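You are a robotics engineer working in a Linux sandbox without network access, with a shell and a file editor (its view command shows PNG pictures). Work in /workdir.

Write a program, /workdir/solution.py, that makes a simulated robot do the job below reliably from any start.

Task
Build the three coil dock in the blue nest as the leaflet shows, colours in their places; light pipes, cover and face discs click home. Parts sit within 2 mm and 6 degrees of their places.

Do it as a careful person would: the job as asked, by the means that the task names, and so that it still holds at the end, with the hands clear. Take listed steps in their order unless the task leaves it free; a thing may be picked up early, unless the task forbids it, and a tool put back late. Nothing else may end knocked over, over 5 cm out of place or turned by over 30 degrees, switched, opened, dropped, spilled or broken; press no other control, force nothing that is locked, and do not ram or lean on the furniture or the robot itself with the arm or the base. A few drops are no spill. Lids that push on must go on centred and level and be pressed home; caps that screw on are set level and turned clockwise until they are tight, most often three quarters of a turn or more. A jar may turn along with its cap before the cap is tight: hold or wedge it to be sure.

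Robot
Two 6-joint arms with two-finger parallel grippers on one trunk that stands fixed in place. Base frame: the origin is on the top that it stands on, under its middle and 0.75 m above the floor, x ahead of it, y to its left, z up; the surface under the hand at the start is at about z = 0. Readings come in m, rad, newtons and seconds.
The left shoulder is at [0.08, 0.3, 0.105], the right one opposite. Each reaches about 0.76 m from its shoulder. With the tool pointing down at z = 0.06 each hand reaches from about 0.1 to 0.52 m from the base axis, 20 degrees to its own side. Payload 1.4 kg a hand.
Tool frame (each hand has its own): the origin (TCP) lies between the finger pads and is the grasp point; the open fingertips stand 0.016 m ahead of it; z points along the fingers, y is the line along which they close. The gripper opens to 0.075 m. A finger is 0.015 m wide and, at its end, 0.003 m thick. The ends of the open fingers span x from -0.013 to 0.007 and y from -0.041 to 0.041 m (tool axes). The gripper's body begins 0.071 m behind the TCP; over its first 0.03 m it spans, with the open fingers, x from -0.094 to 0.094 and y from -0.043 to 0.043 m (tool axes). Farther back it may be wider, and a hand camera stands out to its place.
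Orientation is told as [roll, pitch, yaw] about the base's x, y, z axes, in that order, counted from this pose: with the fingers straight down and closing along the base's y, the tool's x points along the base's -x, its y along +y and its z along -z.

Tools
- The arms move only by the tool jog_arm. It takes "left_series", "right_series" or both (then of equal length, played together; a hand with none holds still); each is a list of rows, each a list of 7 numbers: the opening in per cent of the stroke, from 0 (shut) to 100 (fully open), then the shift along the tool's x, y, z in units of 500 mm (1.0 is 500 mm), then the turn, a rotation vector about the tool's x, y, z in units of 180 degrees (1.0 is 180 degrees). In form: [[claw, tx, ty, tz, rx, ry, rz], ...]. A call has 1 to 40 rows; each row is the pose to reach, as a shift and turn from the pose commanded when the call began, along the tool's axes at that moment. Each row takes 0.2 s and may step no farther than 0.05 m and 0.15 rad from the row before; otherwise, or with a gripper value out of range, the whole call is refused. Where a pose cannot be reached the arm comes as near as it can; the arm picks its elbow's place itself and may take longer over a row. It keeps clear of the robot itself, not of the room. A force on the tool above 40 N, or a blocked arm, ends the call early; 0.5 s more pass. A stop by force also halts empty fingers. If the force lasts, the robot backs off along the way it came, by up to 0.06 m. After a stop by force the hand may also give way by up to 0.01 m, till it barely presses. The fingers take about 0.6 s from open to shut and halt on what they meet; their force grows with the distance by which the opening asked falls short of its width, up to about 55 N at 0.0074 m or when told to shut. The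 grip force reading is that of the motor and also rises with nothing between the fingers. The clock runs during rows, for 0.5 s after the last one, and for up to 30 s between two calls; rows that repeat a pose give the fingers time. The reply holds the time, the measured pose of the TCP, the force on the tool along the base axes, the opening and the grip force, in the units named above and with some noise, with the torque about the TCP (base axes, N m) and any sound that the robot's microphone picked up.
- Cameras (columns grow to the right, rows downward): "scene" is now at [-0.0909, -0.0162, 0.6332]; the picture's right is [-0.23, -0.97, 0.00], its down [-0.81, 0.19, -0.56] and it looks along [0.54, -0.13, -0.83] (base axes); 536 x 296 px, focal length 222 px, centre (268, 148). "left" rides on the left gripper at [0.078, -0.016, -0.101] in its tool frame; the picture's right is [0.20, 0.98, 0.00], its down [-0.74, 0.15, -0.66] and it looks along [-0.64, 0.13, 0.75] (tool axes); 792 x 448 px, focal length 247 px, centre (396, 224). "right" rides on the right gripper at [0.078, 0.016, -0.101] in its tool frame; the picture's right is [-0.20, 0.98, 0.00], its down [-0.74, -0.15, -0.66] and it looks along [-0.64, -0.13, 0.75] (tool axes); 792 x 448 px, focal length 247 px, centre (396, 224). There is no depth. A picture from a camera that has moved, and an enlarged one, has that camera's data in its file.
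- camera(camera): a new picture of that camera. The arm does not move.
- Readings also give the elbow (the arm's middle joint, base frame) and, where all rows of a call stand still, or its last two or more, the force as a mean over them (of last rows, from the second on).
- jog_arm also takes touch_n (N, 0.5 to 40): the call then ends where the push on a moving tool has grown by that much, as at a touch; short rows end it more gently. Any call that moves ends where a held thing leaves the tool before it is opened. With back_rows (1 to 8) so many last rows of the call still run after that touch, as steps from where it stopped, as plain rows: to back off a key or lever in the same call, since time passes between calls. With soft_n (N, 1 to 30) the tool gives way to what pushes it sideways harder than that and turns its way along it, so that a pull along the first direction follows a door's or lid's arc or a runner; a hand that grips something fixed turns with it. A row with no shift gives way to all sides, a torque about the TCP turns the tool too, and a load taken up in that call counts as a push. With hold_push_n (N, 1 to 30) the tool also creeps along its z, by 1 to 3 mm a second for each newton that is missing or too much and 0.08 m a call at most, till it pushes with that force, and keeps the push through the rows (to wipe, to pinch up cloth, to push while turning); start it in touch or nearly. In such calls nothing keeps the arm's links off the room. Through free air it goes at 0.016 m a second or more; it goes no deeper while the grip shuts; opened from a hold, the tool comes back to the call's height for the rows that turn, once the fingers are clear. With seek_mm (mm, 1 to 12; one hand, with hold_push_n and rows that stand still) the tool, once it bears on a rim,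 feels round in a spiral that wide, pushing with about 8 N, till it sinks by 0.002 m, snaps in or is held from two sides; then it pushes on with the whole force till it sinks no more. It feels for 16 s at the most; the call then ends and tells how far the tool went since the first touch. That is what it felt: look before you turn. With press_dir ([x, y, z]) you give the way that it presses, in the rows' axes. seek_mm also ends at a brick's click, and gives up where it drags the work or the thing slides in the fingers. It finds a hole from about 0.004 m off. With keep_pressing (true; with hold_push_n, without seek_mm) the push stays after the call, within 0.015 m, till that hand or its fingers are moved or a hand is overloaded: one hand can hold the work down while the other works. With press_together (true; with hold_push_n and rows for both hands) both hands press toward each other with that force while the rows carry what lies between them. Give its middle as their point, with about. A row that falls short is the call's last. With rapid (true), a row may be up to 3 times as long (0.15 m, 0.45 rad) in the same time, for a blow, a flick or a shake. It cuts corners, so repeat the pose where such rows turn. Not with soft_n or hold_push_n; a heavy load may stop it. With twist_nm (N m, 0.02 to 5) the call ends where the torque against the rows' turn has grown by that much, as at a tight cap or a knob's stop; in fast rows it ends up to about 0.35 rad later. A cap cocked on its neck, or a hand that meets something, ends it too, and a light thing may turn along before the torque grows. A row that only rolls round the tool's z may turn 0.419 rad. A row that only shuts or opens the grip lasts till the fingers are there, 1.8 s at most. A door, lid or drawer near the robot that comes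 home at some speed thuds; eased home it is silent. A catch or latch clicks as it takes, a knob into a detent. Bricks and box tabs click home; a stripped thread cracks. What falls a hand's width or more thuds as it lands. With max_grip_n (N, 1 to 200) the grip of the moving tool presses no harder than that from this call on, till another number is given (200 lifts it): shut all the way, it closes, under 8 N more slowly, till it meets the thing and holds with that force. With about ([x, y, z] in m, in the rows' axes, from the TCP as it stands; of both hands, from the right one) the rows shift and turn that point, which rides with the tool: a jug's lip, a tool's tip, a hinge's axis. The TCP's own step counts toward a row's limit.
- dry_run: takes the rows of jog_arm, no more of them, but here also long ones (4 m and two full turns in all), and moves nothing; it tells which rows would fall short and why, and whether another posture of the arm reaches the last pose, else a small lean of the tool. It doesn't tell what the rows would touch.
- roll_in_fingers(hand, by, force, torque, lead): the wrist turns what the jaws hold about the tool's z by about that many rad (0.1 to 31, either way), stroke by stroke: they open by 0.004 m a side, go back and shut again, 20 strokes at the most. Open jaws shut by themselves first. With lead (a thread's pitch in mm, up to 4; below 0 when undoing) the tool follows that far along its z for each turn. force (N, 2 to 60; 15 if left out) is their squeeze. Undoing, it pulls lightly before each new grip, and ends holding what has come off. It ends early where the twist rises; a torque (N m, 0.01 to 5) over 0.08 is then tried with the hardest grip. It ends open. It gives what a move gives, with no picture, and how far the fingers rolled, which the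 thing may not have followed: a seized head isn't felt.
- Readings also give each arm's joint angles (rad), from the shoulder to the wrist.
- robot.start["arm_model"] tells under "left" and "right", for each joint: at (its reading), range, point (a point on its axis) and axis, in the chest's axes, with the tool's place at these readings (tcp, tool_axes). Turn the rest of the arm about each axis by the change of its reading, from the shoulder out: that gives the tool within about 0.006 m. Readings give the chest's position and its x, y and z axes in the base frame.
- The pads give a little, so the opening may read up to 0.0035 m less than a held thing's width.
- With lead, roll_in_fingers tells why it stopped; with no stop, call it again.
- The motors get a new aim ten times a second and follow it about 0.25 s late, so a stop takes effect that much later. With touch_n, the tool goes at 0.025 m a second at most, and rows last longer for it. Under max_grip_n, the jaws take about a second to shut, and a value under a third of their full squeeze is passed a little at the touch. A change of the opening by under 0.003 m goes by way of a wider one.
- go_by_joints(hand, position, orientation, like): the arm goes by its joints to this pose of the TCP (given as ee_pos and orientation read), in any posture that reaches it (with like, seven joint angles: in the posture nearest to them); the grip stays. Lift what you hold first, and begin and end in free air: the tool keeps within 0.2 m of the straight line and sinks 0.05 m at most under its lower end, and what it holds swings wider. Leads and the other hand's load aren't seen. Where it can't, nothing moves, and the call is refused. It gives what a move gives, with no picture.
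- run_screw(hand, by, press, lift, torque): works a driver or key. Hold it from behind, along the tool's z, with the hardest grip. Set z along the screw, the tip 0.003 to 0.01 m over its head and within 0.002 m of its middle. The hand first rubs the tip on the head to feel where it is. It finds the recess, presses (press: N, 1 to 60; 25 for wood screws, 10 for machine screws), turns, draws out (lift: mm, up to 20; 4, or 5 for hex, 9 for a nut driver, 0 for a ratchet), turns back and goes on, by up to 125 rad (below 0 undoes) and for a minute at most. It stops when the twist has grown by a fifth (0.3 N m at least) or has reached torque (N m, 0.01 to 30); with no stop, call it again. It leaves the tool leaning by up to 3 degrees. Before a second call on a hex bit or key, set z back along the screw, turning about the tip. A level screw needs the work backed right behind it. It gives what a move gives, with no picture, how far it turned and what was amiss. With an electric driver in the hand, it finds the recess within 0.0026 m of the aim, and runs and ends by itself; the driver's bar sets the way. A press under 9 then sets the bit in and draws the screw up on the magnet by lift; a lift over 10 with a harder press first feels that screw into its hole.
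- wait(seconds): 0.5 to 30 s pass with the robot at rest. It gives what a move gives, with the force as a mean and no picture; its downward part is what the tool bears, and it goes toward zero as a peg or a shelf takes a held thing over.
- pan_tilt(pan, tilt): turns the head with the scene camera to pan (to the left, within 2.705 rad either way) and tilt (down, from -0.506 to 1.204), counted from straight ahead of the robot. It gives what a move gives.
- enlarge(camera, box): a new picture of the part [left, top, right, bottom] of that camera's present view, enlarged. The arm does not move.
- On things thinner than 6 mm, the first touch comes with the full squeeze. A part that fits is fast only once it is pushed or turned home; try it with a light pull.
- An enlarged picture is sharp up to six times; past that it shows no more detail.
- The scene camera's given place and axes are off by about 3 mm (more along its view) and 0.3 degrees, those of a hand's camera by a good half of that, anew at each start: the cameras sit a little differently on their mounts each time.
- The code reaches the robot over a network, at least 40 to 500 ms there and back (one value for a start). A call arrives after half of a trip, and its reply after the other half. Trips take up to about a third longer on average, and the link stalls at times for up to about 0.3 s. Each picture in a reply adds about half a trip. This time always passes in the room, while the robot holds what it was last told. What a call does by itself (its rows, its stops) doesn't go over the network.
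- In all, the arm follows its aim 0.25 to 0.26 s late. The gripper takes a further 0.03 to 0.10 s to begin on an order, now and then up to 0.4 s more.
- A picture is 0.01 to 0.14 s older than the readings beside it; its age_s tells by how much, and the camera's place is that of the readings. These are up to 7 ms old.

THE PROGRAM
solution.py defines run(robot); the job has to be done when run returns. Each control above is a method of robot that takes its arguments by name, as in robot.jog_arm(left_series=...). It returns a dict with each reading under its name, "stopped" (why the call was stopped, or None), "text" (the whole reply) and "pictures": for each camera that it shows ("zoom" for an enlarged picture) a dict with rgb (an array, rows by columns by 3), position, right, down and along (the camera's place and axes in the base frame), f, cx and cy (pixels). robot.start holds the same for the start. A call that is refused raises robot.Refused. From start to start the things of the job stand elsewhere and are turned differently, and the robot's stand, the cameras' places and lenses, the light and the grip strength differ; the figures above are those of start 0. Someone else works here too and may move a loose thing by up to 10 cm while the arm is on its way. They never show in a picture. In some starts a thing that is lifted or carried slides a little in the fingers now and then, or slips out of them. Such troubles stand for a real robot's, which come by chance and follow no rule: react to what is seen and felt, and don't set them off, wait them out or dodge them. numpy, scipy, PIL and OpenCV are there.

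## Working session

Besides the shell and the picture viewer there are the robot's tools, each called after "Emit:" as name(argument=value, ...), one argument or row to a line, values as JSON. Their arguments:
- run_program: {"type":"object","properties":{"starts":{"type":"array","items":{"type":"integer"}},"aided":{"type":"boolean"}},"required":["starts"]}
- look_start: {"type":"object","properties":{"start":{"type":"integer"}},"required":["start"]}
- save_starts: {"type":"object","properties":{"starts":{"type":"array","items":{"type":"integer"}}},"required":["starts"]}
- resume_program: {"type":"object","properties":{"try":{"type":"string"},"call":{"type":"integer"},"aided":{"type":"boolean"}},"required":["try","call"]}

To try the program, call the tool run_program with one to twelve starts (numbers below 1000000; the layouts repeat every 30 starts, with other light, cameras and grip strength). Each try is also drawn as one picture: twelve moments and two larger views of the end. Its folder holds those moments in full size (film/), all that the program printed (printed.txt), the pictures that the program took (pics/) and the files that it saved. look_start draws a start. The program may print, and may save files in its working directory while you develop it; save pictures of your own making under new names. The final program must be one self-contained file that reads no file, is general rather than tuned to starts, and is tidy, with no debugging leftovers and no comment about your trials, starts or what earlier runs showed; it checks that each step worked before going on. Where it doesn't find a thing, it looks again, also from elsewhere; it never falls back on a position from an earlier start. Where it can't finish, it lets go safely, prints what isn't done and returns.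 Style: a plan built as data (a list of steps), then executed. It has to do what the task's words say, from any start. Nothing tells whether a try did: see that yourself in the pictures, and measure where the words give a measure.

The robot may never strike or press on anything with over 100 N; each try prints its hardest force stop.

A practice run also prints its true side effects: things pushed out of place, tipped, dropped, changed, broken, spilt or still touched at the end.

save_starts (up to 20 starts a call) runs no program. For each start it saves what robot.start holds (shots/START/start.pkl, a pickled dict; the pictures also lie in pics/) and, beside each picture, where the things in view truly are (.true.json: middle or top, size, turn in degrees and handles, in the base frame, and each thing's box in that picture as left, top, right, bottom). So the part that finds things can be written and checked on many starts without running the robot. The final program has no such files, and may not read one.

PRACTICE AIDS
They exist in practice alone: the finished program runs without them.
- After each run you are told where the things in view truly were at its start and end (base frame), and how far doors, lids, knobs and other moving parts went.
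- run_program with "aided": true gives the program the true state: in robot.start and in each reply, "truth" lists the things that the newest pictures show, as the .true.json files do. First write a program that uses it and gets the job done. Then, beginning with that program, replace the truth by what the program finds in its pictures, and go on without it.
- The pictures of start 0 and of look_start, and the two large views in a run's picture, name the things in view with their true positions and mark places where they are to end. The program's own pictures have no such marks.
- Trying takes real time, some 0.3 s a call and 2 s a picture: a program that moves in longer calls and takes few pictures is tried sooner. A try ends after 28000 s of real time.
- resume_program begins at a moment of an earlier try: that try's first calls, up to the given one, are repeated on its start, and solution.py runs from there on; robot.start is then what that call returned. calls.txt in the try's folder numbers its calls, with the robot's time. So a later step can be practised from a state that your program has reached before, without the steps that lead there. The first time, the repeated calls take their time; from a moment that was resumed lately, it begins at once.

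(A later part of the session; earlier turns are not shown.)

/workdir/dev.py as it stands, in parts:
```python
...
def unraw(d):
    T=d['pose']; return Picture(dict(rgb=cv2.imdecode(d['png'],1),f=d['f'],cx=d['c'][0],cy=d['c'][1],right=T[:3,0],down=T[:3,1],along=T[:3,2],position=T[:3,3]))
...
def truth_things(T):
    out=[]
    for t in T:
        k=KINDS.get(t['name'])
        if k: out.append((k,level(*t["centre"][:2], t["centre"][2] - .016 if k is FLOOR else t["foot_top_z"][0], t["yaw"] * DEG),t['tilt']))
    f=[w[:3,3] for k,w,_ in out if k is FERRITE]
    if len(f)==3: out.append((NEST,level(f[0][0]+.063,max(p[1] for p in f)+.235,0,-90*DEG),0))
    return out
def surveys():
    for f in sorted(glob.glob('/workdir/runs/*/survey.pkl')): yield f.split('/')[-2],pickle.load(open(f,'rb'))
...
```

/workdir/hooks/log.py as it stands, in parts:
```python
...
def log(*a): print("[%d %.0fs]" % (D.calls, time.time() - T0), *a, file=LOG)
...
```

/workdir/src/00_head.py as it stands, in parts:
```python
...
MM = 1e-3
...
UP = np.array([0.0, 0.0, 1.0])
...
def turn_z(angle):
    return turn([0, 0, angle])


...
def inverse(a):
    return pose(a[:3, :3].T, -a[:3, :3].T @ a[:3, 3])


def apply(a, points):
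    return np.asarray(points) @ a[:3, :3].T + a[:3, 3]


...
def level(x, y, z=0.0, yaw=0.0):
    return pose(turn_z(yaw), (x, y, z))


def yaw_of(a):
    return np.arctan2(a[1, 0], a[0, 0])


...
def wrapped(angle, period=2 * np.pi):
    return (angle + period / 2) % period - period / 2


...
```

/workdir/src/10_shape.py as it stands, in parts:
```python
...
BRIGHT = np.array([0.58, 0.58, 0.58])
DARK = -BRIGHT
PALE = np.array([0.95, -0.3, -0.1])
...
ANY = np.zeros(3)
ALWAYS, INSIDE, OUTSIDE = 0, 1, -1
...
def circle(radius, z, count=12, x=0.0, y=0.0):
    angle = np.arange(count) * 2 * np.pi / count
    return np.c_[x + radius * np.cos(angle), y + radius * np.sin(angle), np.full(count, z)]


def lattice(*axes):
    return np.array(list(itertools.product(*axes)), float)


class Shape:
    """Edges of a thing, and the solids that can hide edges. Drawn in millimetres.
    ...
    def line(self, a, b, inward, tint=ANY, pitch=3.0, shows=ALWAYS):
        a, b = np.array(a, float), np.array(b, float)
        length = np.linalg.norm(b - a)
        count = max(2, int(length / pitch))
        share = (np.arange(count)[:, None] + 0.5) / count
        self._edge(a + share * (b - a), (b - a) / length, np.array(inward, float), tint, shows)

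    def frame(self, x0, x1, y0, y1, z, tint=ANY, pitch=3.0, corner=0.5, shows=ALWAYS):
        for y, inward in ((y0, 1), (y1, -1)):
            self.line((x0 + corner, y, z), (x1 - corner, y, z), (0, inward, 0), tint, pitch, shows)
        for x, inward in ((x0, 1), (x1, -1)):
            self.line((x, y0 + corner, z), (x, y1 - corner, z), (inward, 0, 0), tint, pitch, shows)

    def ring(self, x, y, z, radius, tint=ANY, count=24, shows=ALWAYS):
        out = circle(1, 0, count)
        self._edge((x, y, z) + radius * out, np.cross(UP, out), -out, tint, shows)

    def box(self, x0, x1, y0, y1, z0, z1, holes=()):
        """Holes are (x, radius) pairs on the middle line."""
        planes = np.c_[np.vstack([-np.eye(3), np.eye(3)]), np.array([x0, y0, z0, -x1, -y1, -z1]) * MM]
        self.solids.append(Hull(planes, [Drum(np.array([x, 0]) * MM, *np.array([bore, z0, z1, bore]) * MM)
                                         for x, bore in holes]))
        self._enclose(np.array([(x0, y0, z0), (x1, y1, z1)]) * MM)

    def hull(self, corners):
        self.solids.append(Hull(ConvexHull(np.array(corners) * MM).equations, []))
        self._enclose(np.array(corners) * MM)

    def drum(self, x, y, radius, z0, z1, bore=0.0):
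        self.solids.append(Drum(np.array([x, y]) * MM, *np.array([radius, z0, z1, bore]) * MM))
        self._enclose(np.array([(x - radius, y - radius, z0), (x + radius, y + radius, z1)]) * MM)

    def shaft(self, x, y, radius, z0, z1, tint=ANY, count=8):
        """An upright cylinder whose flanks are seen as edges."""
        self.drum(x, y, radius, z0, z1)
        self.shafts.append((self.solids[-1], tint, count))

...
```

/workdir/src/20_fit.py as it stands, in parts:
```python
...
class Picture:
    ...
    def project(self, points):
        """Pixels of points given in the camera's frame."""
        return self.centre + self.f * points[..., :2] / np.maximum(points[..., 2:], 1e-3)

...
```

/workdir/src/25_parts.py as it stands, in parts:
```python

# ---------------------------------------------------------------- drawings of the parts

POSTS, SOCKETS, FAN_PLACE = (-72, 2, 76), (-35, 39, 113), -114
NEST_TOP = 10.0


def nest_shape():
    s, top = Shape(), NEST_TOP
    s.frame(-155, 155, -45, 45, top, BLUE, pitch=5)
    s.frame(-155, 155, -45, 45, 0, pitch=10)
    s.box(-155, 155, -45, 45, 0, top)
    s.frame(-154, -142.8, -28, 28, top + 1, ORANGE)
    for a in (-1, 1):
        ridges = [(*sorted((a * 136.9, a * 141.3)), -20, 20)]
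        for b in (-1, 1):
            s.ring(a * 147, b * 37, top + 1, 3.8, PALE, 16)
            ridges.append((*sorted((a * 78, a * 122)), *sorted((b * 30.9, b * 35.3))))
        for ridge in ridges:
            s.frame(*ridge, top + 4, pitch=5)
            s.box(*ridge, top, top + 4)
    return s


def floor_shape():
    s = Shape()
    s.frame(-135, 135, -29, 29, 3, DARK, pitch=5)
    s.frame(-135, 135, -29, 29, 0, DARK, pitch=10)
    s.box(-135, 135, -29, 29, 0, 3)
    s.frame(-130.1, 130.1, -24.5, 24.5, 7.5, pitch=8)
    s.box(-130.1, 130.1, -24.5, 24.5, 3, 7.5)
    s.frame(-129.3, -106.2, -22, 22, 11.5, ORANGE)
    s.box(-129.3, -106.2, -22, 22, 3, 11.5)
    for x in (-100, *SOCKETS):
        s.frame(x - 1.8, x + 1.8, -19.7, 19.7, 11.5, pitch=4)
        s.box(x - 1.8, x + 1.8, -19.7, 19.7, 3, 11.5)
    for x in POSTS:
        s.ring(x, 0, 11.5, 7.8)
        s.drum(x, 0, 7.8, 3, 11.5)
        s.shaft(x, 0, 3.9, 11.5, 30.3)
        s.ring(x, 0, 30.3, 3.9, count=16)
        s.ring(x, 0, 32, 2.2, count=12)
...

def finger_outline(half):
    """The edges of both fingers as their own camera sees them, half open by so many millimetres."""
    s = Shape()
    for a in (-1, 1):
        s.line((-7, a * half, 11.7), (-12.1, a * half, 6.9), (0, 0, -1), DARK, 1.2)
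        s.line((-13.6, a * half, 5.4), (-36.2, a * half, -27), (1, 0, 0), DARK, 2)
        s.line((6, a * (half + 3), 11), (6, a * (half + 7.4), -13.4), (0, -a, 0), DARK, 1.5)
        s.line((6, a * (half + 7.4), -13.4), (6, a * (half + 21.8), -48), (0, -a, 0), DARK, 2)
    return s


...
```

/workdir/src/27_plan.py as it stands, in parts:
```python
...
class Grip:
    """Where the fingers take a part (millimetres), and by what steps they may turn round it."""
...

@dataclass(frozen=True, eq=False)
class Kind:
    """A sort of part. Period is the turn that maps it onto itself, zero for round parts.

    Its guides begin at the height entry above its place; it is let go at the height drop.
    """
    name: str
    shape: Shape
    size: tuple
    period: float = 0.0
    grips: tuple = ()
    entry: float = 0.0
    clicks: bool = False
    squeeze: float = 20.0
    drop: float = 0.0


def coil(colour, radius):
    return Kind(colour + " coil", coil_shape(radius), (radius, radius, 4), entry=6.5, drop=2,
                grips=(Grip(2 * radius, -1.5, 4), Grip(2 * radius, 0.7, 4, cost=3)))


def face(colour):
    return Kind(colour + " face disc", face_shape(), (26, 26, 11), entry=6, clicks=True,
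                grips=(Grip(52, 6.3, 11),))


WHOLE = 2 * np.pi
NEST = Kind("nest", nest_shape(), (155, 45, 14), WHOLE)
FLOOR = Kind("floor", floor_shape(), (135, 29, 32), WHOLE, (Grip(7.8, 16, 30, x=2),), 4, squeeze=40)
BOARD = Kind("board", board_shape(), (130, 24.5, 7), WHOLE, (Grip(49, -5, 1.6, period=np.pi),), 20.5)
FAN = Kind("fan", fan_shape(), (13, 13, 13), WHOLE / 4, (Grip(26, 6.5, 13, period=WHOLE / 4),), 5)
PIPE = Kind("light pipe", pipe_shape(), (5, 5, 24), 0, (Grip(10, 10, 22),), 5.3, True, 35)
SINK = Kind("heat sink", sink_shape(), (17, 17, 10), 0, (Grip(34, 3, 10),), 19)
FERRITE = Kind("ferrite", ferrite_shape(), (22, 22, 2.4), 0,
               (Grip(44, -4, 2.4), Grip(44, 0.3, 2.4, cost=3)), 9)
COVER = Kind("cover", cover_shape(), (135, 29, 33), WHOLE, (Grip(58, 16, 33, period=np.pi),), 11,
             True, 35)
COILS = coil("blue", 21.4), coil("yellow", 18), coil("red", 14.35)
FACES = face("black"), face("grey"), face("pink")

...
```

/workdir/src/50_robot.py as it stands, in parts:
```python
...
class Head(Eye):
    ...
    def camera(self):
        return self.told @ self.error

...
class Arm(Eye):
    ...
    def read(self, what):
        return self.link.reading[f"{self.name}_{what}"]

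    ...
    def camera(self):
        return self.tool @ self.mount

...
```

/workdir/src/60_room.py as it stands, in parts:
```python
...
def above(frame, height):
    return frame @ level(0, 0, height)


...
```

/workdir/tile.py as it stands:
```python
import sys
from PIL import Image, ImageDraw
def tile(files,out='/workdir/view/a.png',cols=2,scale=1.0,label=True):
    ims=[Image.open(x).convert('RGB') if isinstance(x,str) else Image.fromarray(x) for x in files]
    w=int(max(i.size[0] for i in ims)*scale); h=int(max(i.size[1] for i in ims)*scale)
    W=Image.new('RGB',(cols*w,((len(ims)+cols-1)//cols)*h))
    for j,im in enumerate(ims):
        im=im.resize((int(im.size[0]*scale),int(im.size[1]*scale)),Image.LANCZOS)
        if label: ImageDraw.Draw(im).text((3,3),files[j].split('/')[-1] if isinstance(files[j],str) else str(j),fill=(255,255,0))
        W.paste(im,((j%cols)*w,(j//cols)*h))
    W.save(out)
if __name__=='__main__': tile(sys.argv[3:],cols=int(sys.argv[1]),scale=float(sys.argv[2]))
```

```bash
cd /workdir && python - <<'E'
s=open('src/25_parts.py').read()
tail=s[s.index('def finger_outline'):]
open('src/25_parts.py','w').write('''

# ---------------------------------------------------------------- drawings of the parts

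POSTS, SOCKETS, FAN_PLACE = (-72, 2, 76), (-35, 39, 113), -114
NEST_TOP = 10.2


def leaflet_point(across, up):
    return np.array([0.5 * up, across, 0.866 * up])


def leaflet_shape():
    s = Shape()
    corners = [leaflet_point(*corner) for corner in ((-213, 0), (213, 0), (213, 304), (-213, 304))]
    for k in range(4):
        s.line(corners[k - 1], corners[k], corners[k - 2] - corners[k - 1], BRIGHT, 10)
    s.hull(corners + [(200, -213, 0), (200, 213, 0)])
    return s


def nest_shape():
    s = Shape()
    s.frame(-155, 155, -44.8, 44.8, 10, BLUE, pitch=5)
    s.box(-155, 155, -44.8, 44.8, 0, 10)
    s.frame(-154.1, -142.9, -28, 28, 11.1, ORANGE)
    for a in (-1, 1):
        ridges = [(*sorted((a * 136.9, a * 141.4)), -20, 20)]
        for b in (-1, 1):
            s.ring(a * 147, b * 37, 11.5, 3.8, BRIGHT, 16)
            ridges.append((*sorted((a * 78, a * 122)), *sorted((b * 30.7, b * 35.3))))
        for ridge in ridges:
            s.frame(*ridge, 14.1, pitch=5)
            s.box(*ridge, 10, 14.1)
    return s


def floor_shape():
    s = Shape()
    s.frame(-135, 135, -29.3, 29.3, 2.4, DARK, pitch=5, shows=INSIDE)
    s.frame(-135, 135, -29.2, 29.2, 0.1, DARK, pitch=5, shows=OUTSIDE)
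    s.box(-135, 135, -29.2, 29.2, 0, 2.4)
    s.frame(-129.7, 129.7, -24.8, 24.8, 8.2, pitch=8)
    s.box(-129.7, 129.7, -24.8, 24.8, 2, 8.2)
    s.frame(-129.2, -106, -22, 22, 11.6, ORANGE)
    s.box(-129.2, -106, -22, 22, 2, 11.6)
    for x in (-100, *SOCKETS):
        s.frame(x - 1.8, x + 1.8, -19.7, 19.7, 11.7, pitch=4)
        s.box(x - 1.8, x + 1.8, -19.7, 19.7, 2, 11.7)
    for x in POSTS:
        s.ring(x, 0, 11.6, 7.8)
        s.drum(x, 0, 7.8, 2, 11.6)
        s.shaft(x, 0, 3.8, 11.6, 30.4)
        s.ring(x, 0, 30.4, 3.8, count=16)
        s.ring(x, 0, 32, 2.3, count=12)
    return s


def board_shape():
    s = Shape()
    s.frame(-130, 130, -24.3, 24.3, 1.6, GREEN, pitch=5)
    s.box(-130, 130, -24.3, 24.3, 0, 1.6)
    for x in POSTS:
        s.ring(x, 0, 1.6, 4.5, -GREEN, 16)
    for x in SOCKETS:
        s.ring(x, 0, 7.7, 7.2, shows=INSIDE)
        s.ring(x, 0, 7.7, 5.15, count=16)
        s.ring(x, 0, 1.6, 7.2, -GREEN)
        s.drum(x, 0, 7.2, 1.6, 7.7)
        for a in (-1, 1):
            s.frame(x + a * 6.5 - 3, x + a * 6.5 + 3, -a * 17 - 3, -a * 17 + 3, 2.4, -GREEN, 2)
    for half, tint in ((15.7, BRIGHT), (13.2, DARK)):
        s.frame(FAN_PLACE - half, FAN_PLACE + half, -half, half, 5, tint, corner=2)
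    s.box(FAN_PLACE - 15.7, FAN_PLACE + 15.7, -15.7, 15.7, 1.6, 5)
    return s


def fan_shape():
    s = Shape()
    s.frame(-12.8, 12.8, -12.8, 12.8, 12.7, DARK, 1.5, 2, INSIDE)
    s.frame(-12.6, 12.6, -12.6, 12.6, 0.3, DARK, 1.5, 2, OUTSIDE)
    s.frame(-11, 11, -11, 11, 13, ANY, 2, 2, OUTSIDE)
    s.ring(0, 0, 12.5, 4.5, ORANGE, 32)
    s.box(-12.6, 12.6, -12.6, 12.6, 0.3, 12.5)
    return s


def pipe_shape():
    s = Shape()
    s.shaft(0, 0, 4.95, 0.7, 21.9, PALE, 14)
    s.ring(0, 0, 0.7, 4.95, PALE, 36)
    s.ring(0, 0, 21.9, 4.95, count=36)
    s.ring(0, 0, 24.1, 3.3, count=20)
    return s


def sink_shape():
    s = Shape()
    s.ring(0, 0, 10, 4.35, count=36)
    s.drum(0, 0, 11, 0, 10)
    for k in range(20):
        spin = turn_z(k * np.pi / 10)
        for a in (-1, 1):
            s.line(spin @ (12, a * 1.2, 10), spin @ (16.6, a * 0.75, 10), spin @ (0, -a, 0), PALE, 1.6)
        s.line(spin @ (17, -0.4, 10), spin @ (17, 0.4, 10), spin @ (-1, 0, 0), PALE)
    return s


def disc_shape(radius, bottom, top, tint=ANY, bore=0.0):
    s = Shape()
    s.ring(0, 0, top, radius, tint, 56, INSIDE)
    s.ring(0, 0, bottom, radius, tint, 56, OUTSIDE)
    s.drum(0, 0, radius, bottom, top, bore)
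    if bore:
        s.ring(0, 0, top, bore, count=20, shows=OUTSIDE)
    return s


def coil_shape(radius):
    s = disc_shape(radius, 0.1, 4, bore=4.35)
    s.ring(0, 0, 4, radius - 3.1, count=40)
    s.ring(0, 0, 4, 8.1)
    return s


def cover_shape():
    s = Shape()
    s.frame(-135, 135, -29, 29, 33, BRIGHT, pitch=5)
    s.frame(-135, 135, -29, 29, 0, BRIGHT, pitch=5)
    holes = [(x, 22.7) for x in POSTS] + [(x, 6) for x in SOCKETS]
    s.box(-135, 135, -29, 29, 30, 33, holes)
    for a in (-1, 1):
        s.box(*sorted((a * 131, a * 135)), -29, 29, 0, 31)
        s.box(-135, 135, *sorted((a * 25, a * 29)), 0, 31)
    for x, radius in holes:
        s.ring(x, 0, 33, radius, DARK, 8 + int(1.4 * radius))
    for y in range(-15, 16, 5):
        s.frame(-126, -102, y - 1.1, y + 1.1, 33, DARK, pitch=6)
    return s


def face_shape():
    return disc_shape(26, 6, 11)


'''+tail)
open('src/22_chart.py','w').write('''

# ---------------------------------------------------------------- finding things by their colours

class Paint:
    """Ranges of redness, blueness and brightness, as logarithms of ratios."""
    BENCH = (-2.0, -0.27), (-0.19, 0.08), (-0.9, 0.8)
    BLUE = (-0.9, -0.1), (0.2, 1.0), (-0.8, 1.0)
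    GREEN = (-1.4, -0.3), (-0.8, -0.22), (-0.8, 0.6)
    ORANGE = (0.28, 0.8), (-1.2, -0.27), (-0.7, 1.0)
    RED = (0.6, 1.6), (-0.35, 0.15), (-0.7, 0.8)
    YELLOW = (-0.05, 0.33), (-2.0, -0.5), (-0.2, 1.0)
    PINK = (0.14, 0.5), (-0.04, 0.25), (0.1, 1.1)
    WHITE = (-0.25, 0.16), (-0.17, 0.15), (0.33, 2.0)
    GREY = (-0.22, 0.12), (-0.07, 0.2), (0.15, 0.85)
    SLATE = (-0.22, 0.14), (-0.06, 0.2), (-0.9, 0.35)
    BLACK = (-0.4, 0.25), (-0.2, 0.22), (-4.0, -0.15)


# At least that share of the points (millimetres) has the paint; with a minus, has another paint.
Patch = namedtuple("Patch", "paint least points")


class Chart:
    """The bench as seen from one place, redrawn from straight above."""
    CELL = 1.5 * MM
    XS, YS = np.arange(-0.06, 0.8, CELL), np.arange(-0.87, 0.87, CELL)

    def __init__(self, pictures, camera):
        self.eye, self.masks = camera[:3, 3], {}
        colours = np.zeros((len(self.XS), len(self.YS), 3), np.float32)
        self.shown = np.zeros(colours.shape[:2], bool)
        plane = np.stack(np.broadcast_arrays(self.XS[:, None], self.YS, 0), -1)
        local = apply(inverse(camera), plane).astype(np.float32)
        for picture in pictures:
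            pixels = picture.project(local)
            inside = picture.inside(pixels, 1)
            colours[inside] = picture.colours(pixels, 0.6)[inside]
            self.shown |= inside
        red, green, blue = np.log(colours + 8).transpose(2, 0, 1)
        brightness = np.log(colours.mean(2) + 8)
        bench = self.shown & (red - green < -0.4) & (np.abs(blue - green + 0.06) < 0.13)
        self.tones = red - green, blue - green, brightness - (np.median(brightness[bench]) if bench.any() else 0)

    def mask(self, paint):
        if paint not in self.masks:
            self.masks[paint] = self.shown & np.all([(low < tone) & (tone < high) for tone, (low, high)
                                                     in zip(self.tones, paint)], axis=0)
        return self.masks[paint]

    def shares(self, patch, spots, height):
        """For each spot (x, y, yaw), the share of the patch's points that look as they should."""
        x, y, z = (patch.points.T * MM).astype(np.float32)
        scale = self.eye[2] / (self.eye[2] - height - z)
        found = []
        for some in np.array_split(spots.astype(np.float32), 1 + len(spots) * len(x) // 400000):
            cos, sin = np.cos(some[:, 2:]), np.sin(some[:, 2:])
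            places = some[:, :1] + cos * x - sin * y, some[:, 1:2] + sin * x + cos * y
            cells = tuple(np.rint((eye + scale * (place - eye) - axis[0]) / self.CELL).astype(int)
                          .clip(0, len(axis) - 1)
                          for place, eye, axis in zip(places, self.eye, (self.XS, self.YS)))
            found.append((self.shown[cells] & (self.mask(patch.paint)[cells] == (patch.least > 0))).mean(1))
        return np.concatenate(found)

    def search(self, patches, period, height):
        """Poses in which the patches match, best first. The first patch is round the middle."""
        size = max(np.abs(patch.points[:, :2]).max() for patch in patches) * MM
        step = np.clip(size / 50, self.CELL, 4 * MM)
        spots = np.stack(np.meshgrid(np.arange(0, 0.72, step), np.arange(-0.8, 0.8, step), 0), -1)
        spots = spots.reshape(-1, 3)
        spots = spots[self.shares(patches[0], spots, height) >= abs(patches[0].least)]
        yaws = np.arange(0, period or 1e-3, 2 * step / size)
        spots = (spots[:, None] + yaws[:, None] * UP).reshape(-1, 3)
        scores = np.zeros(len(spots))
        for patch in patches[1:]:
            shares = self.shares(patch, spots, height)
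            good = shares >= abs(patch.least)
            spots, scores = spots[good], (scores + shares)[good]
        while len(spots):
            best = spots[np.argmax(scores)]
            off = np.c_[spots[:, :2] - best[:2], wrapped(spots[:, 2] - best[2], period or 1)]
            near = (np.hypot(off[:, 0], off[:, 1]) < 0.7 * size) & (np.abs(off[:, 2]) < 1)
            x, y, yaw = best + off[near & (scores > scores.max() - 0.05)].mean(0)
            yield level(x, y, height, yaw)
            spots, scores = spots[~near], scores[~near]

    def bench_extent(self):
        """The least and the greatest x and y at which the bench shows."""
        rows, columns = np.nonzero(ndimage.binary_opening(self.mask(Paint.BENCH), np.ones((15, 15))))
        return np.array([(axis[cells.min()], axis[cells.max()])
                         for axis, cells in ((self.XS, rows), (self.YS, columns))]).T
''')
s=open('src/27_plan.py').read()
a=s.index('@dataclass(frozen=True, eq=False)')
open('src/27_plan.py','w').write(s[:a]+'''@dataclass(frozen=True, eq=False)
class Kind:
    """A sort of thing: half its length and width, and its height, in millimetres.

    Period is the turn that maps it onto itself, zero for round parts. It may lie on a rack of the
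    height shelf. Its guides begin at the height entry above its place; it is let go at drop.
    """
    name: str
    shape: Shape
    looks: tuple
    size: tuple
    period: float = 0.0
    grips: tuple = ()
    entry: float = 0.0
    drop: float = 0.0
    shelf: float = 0.0
    clicks: bool = False
    squeeze: float = 20.0


def circles(z, *radii):
    return np.vstack([circle(radius, z, 10) for radius in radii])


def border(length, width, z):
    return np.vstack([lattice(np.linspace(-length, length, 9), (-width, width), [z]),
                      lattice((-length, length), np.linspace(-width, width, 7), [z])])


def coil(colour, paint, radius):
    looks = (Patch(paint, 0.5, circles(4, 6.2)), Patch(Paint.ORANGE, 0.6, circles(4, radius / 2 + 2.5)),
             Patch(paint, 0.3, circles(4, radius - 1.5)))
    grips = Grip(2 * radius, -1.5, 4), Grip(2 * radius, 0.7, 4, cost=3)
    return Kind(colour + " coil", coil_shape(radius), looks, (radius, radius, 4), 0, grips,
                entry=6.3, drop=2, shelf=15)


def face(colour, paint):
    looks = (Patch(paint, 1, circle(2, 11, 3)), Patch(paint, 0.9, circles(11, 12, 22)),
             Patch(paint, -0.7, circles(8, 33)))
    return Kind(colour + " face disc", face_shape(), looks, (26, 26, 11), 0, (Grip(52, 6.3, 11),),
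                entry=6, clicks=True)


WHOLE = 2 * np.pi
LEAFLET = Kind("leaflet", leaflet_shape(), (
    Patch(Paint.WHITE, 0.6, np.array([leaflet_point(y, 8) for y in range(-20, 21, 10)])),
    Patch(Paint.WHITE, -0.6, lattice([-12], range(-200, 201, 50), [0])),
    Patch(Paint.WHITE, 0.7, np.array([leaflet_point(*p) for p in lattice(range(-208, 209, 52), (8, 50, 100))])),
    Patch(Paint.WHITE, -0.6, np.array([leaflet_point(*p) for p in lattice((-226, 226), (10, 40, 70, 100))]))),
    (200, 213, 263), WHOLE)
NEST = Kind("nest", nest_shape(), (
    Patch(Paint.BLUE, 0.1, circles(10, 40)),
    Patch(Paint.BLUE, 0.5, border(134, 40, 10)),
    Patch(Paint.BLUE, -0.8, border(162, 52, 8)),
    Patch(Paint.ORANGE, 0.1, lattice([-148], range(-25, 26, 10), [11]))),
    (155, 45, 14), WHOLE)
FLOOR = Kind("floor", floor_shape(), (
    Patch(Paint.SLATE, 0.5, circles(8, 15)),
    Patch(Paint.ORANGE, 0.5, lattice((-123, -112), (-15, 0, 15), [11.6])),
    Patch(Paint.SLATE, 0.6, lattice((-90, -55, -15, 20, 58, 95, 125), (-19, 19), [8])),
    Patch(Paint.SLATE, -0.4, border(143, 37, 3))),
    (135, 29, 32), WHOLE, (Grip(7.8, 16, 30, x=2),), entry=4, shelf=7, squeeze=40)
BOARD = Kind("board", board_shape(), (
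    Patch(Paint.GREEN, 0.6, circles(1.6, 14)),
    Patch(Paint.BLACK, 0.3, np.vstack([circle(6, 7.7, 4, x) for x in SOCKETS])),
    Patch(Paint.GREEN, 0.6, border(125, 20, 1.6)),
    Patch(Paint.GREEN, -0.8, border(137, 31, 1.6)),
    Patch(Paint.WHITE, 0.05, border(14.5, 14.5, 5) + (FAN_PLACE, 0, 0))),
    (130, 24.5, 8), WHOLE, (Grip(49, -5, 1.6, period=np.pi),), entry=20, shelf=14)
FAN = Kind("fan", fan_shape(), (
    Patch(Paint.ORANGE, 0.7, circle(1.5, 12.5, 4)),
    Patch(Paint.BLACK, 0.7, border(10, 10, 13)),
    Patch(Paint.BLACK, -0.25, border(16, 16, 8))),
    (13, 13, 13), WHOLE / 4, (Grip(26, 6.5, 13, period=WHOLE / 4),), entry=4.5)
PIPE = Kind("light pipe", pipe_shape(), (
    Patch(Paint.WHITE, 0.75, circle(1.7, 24, 4)),
    Patch(Paint.WHITE, -0.5, circles(24, 8.5)),
    Patch(Paint.BLACK, -0.5, circles(24, 8.5, 12))),
    (5, 5, 24), 0, (Grip(10, 10, 22),), entry=6.1, clicks=True, squeeze=35)
SINK = Kind("heat sink", sink_shape(), (
    Patch(Paint.WHITE, 0.8, circles(10, 8)),
    Patch(Paint.WHITE, -0.5, circle(1, 10, 4)),
    Patch(Paint.WHITE, -0.6, circles(8, 23))),
    (17, 17, 10), 0, (Grip(34, 3, 10),), entry=18.3)
FERRITE = Kind("ferrite", disc_shape(21.9, 0.2, 1.8, DARK, 4.35), (
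    Patch(Paint.BLACK, 0.9, circles(2, 10)),
    Patch(Paint.BLACK, 0.9, circles(2, 18)),
    Patch(Paint.BLACK, -0.7, circles(2, 26))),
    (22, 22, 2), 0, (Grip(44, -4, 2), Grip(44, 0.3, 2, cost=3)), entry=8.3, shelf=15.3)
COVER = Kind("cover", cover_shape(), (
    Patch(Paint.WHITE, 0.4, circles(33, 26)),
    Patch(Paint.WHITE, -0.8, lattice(POSTS, (-10, 10), [33])),
    Patch(Paint.WHITE, 0.8, lattice((-97, -35, 39, 105, 125), (-22, -14, 14, 22), [33])),
    Patch(Paint.WHITE, -0.3, lattice((-120, -114, -108), range(-15, 16, 5), [33])),
    Patch(Paint.WHITE, -0.3, border(142, 36, 33))),
    (135, 29, 33), WHOLE, (Grip(58, 16, 33, period=np.pi),), entry=11, clicks=True, squeeze=35)
COILS = coil("blue", Paint.BLUE, 21.4), coil("yellow", Paint.YELLOW, 18), coil("red", Paint.RED, 14.35)
FACES = face("black", Paint.BLACK), face("grey", Paint.GREY), face("pink", Paint.PINK)

# A step puts a part x along the dock from its middle, and z above the nest's plate (millimetres).
Step = namedtuple("Step", "kind x z")
PLAN = [
    Step(FLOOR, 0, 0),
    Step(BOARD, 0, 12.1),
    Step(FAN, FAN_PLACE, 13.7),
    *(Step(PIPE, x, 13.7) for x in SOCKETS),
    *(Step(SINK, x, 13.7) for x in POSTS),
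    *(Step(FERRITE, x, 23.7) for x in POSTS),
    *(Step(kind, x, 25.7) for kind, x in zip(COILS, POSTS)),
    Step(COVER, 0, 3),
    *(Step(kind, x, 30) for kind, x in zip(FACES, POSTS)),
]
''')
E
cat > /tmp/s.py <<'E'
exec(open('/workdir/dev.py').read())
from collections import Counter
tot=Counter(); tm=Counter()
for name,S in surveys():
    T=truth_things(S['truth']); hit=set(); extra=[]
    for v in S['views']:
        pics=[unraw(t) for t in v['tiles']]; t=time.time(); C=Chart(pics,pics[0].pose); tm['chart']+=time.time()-t
        for k in [LEAFLET,NEST]+list(dict.fromkeys(s.kind for s in PLAN)):
            t=time.time(); F=list(itertools.islice(C.search(k.looks,k.period,k.shelf*MM),60)); tm[k.name]+=time.time()-t
            if k is LEAFLET: extra.append('L%d%s'%(len(F),F[0][:2,3].round(2).tolist() if F else '')); continue
            bad=0
            for r,w in enumerate(F):
                m=[i for i,(kk,ww,_) in enumerate(T) if kk is k and np.linalg.norm(ww[:2,3]-w[:2,3])<.022 and (not k.period or abs(wrapped(yaw_of(ww)-yaw_of(w),k.period))<.3)]
                if m: hit.update(m); tot[k.name,'before']+=bad
                else: bad+=1
            tot[k.name,'false']+=bad
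    print(name,len(T),'missed',[(k.name,w[:2,3].round(2).tolist()) for i,(k,w,_) in enumerate(T) if i not in hit],extra,C.bench_extent().round(2).tolist())
print({k:v for k,v in tot.items() if v}); print({k:round(v/28,2) for k,v in tm.items()})
E
time python /tmp/s.py
```

```text
011_start14 18 missed [] ['L11[0.5, -0.17]', 'L17[0.49, -0.17]'] [[-0.06, -0.77], [0.73, 0.49]]
011_start20 18 missed [('cover', [0.53, 0.32])] ['L10[0.53, -0.05]', 'L14[0.52, -0.04]'] [[-0.06, -0.68], [0.74, 0.46]]
011_start25 20 missed [] ['L12[0.53, -0.13]', 'L14[0.53, -0.13]'] [[-0.06, -0.77], [0.74, 0.64]]
012_start30 19 missed [] ['L10[0.53, -0.01]', 'L13[0.53, -0.01]'] [[-0.06, -0.62], [0.74, 0.6]]
012_start31 19 missed [('cover', [0.56, 0.55])] ['L8[0.53, 0.15]', 'L12[0.53, 0.14]'] [[-0.06, -0.47], [0.74, 0.55]]
012_start32 20 missed [('cover', [0.5, 0.49])] ['L10[0.52, 0.13]', 'L15[0.53, 0.14]'] [[-0.06, -0.51], [0.75, 0.53]]
012_start34 17 missed [] ['L9[0.53, 0.28]', 'L8[0.52, 0.26]'] [[-0.06, -0.37], [0.74, 0.55]]
012_start35 19 missed [] ['L11[0.54, 0.04]', 'L14[0.54, 0.04]'] [[-0.06, -0.62], [0.74, 0.53]]
012_start36 17 missed [('cover', [0.46, 0.57])] ['L9[0.52, 0.27]', 'L8[0.53, 0.21]'] [[-0.06, -0.37], [0.75, 0.51]]
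012_start37 18 missed [('cover', [0.45, 0.55])] ['L11[0.52, 0.27]', 'L5[0.55, 0.17]'] [[-0.06, -0.36], [0.73, 0.48]]
012_start38 19 missed [('cover', [0.44, 0.24])] ['L10[0.53, 0.01]', 'L17[0.54, 0.01]'] [[-0.06, -0.67], [0.75, 0.59]]
012_start39 19 missed [('board', [0.31, 0.56]), ('cover', [0.44, 0.51])] ['L11[0.52, 0.3]', 'L5[0.53, 0.21]'] [[-0.06, -0.37], [0.75, 0.49]]
012_start40 18 missed [('cover', [0.43, 0.38]), ('fan', [0.11, -0.4])] ['L9[0.52, 0.06]', 'L16[0.52, 0.06]'] [[-0.06, -0.57], [0.74, 0.46]]
012_start41 17 missed [('cover', [0.56, 0.31])] ['L13[0.51, -0.05]', 'L21[0.5, -0.06]'] [[-0.06, -0.67], [0.74, 0.58]]
{('nest', 'false'): 28, ('floor', 'false'): 8, ('board', 'false'): 11, ('fan', 'false'): 1, ('light pipe', 'before'): 597, ('light pipe', 'false'): 1596, ('heat sink', 'false'): 405, ('ferrite', 'before'): 5, ('ferrite', 'false'): 71, ('cover', 'false'): 487, ('black face disc', 'false'): 199, ('grey face disc', 'false'): 286, ('pink face disc', 'false'): 22, ('black face disc', 'before'): 3}
{'chart': 0.4, 'leaflet': 0.77, 'nest': 0.62, 'floor': 0.19, 'board': 0.07, 'fan': 0.06, 'light pipe': 0.09, 'heat sink': 0.11, 'ferrite': 0.1, 'blue coil': 0.1, 'yellow coil': 0.1, 'red coil': 0.1, 'cover': 1.07, 'black face disc': 0.06, 'grey face disc': 0.09, 'pink face disc': 0.05}
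real	1m54.431s
user	1m51.083s
sys	0m4.551s
```

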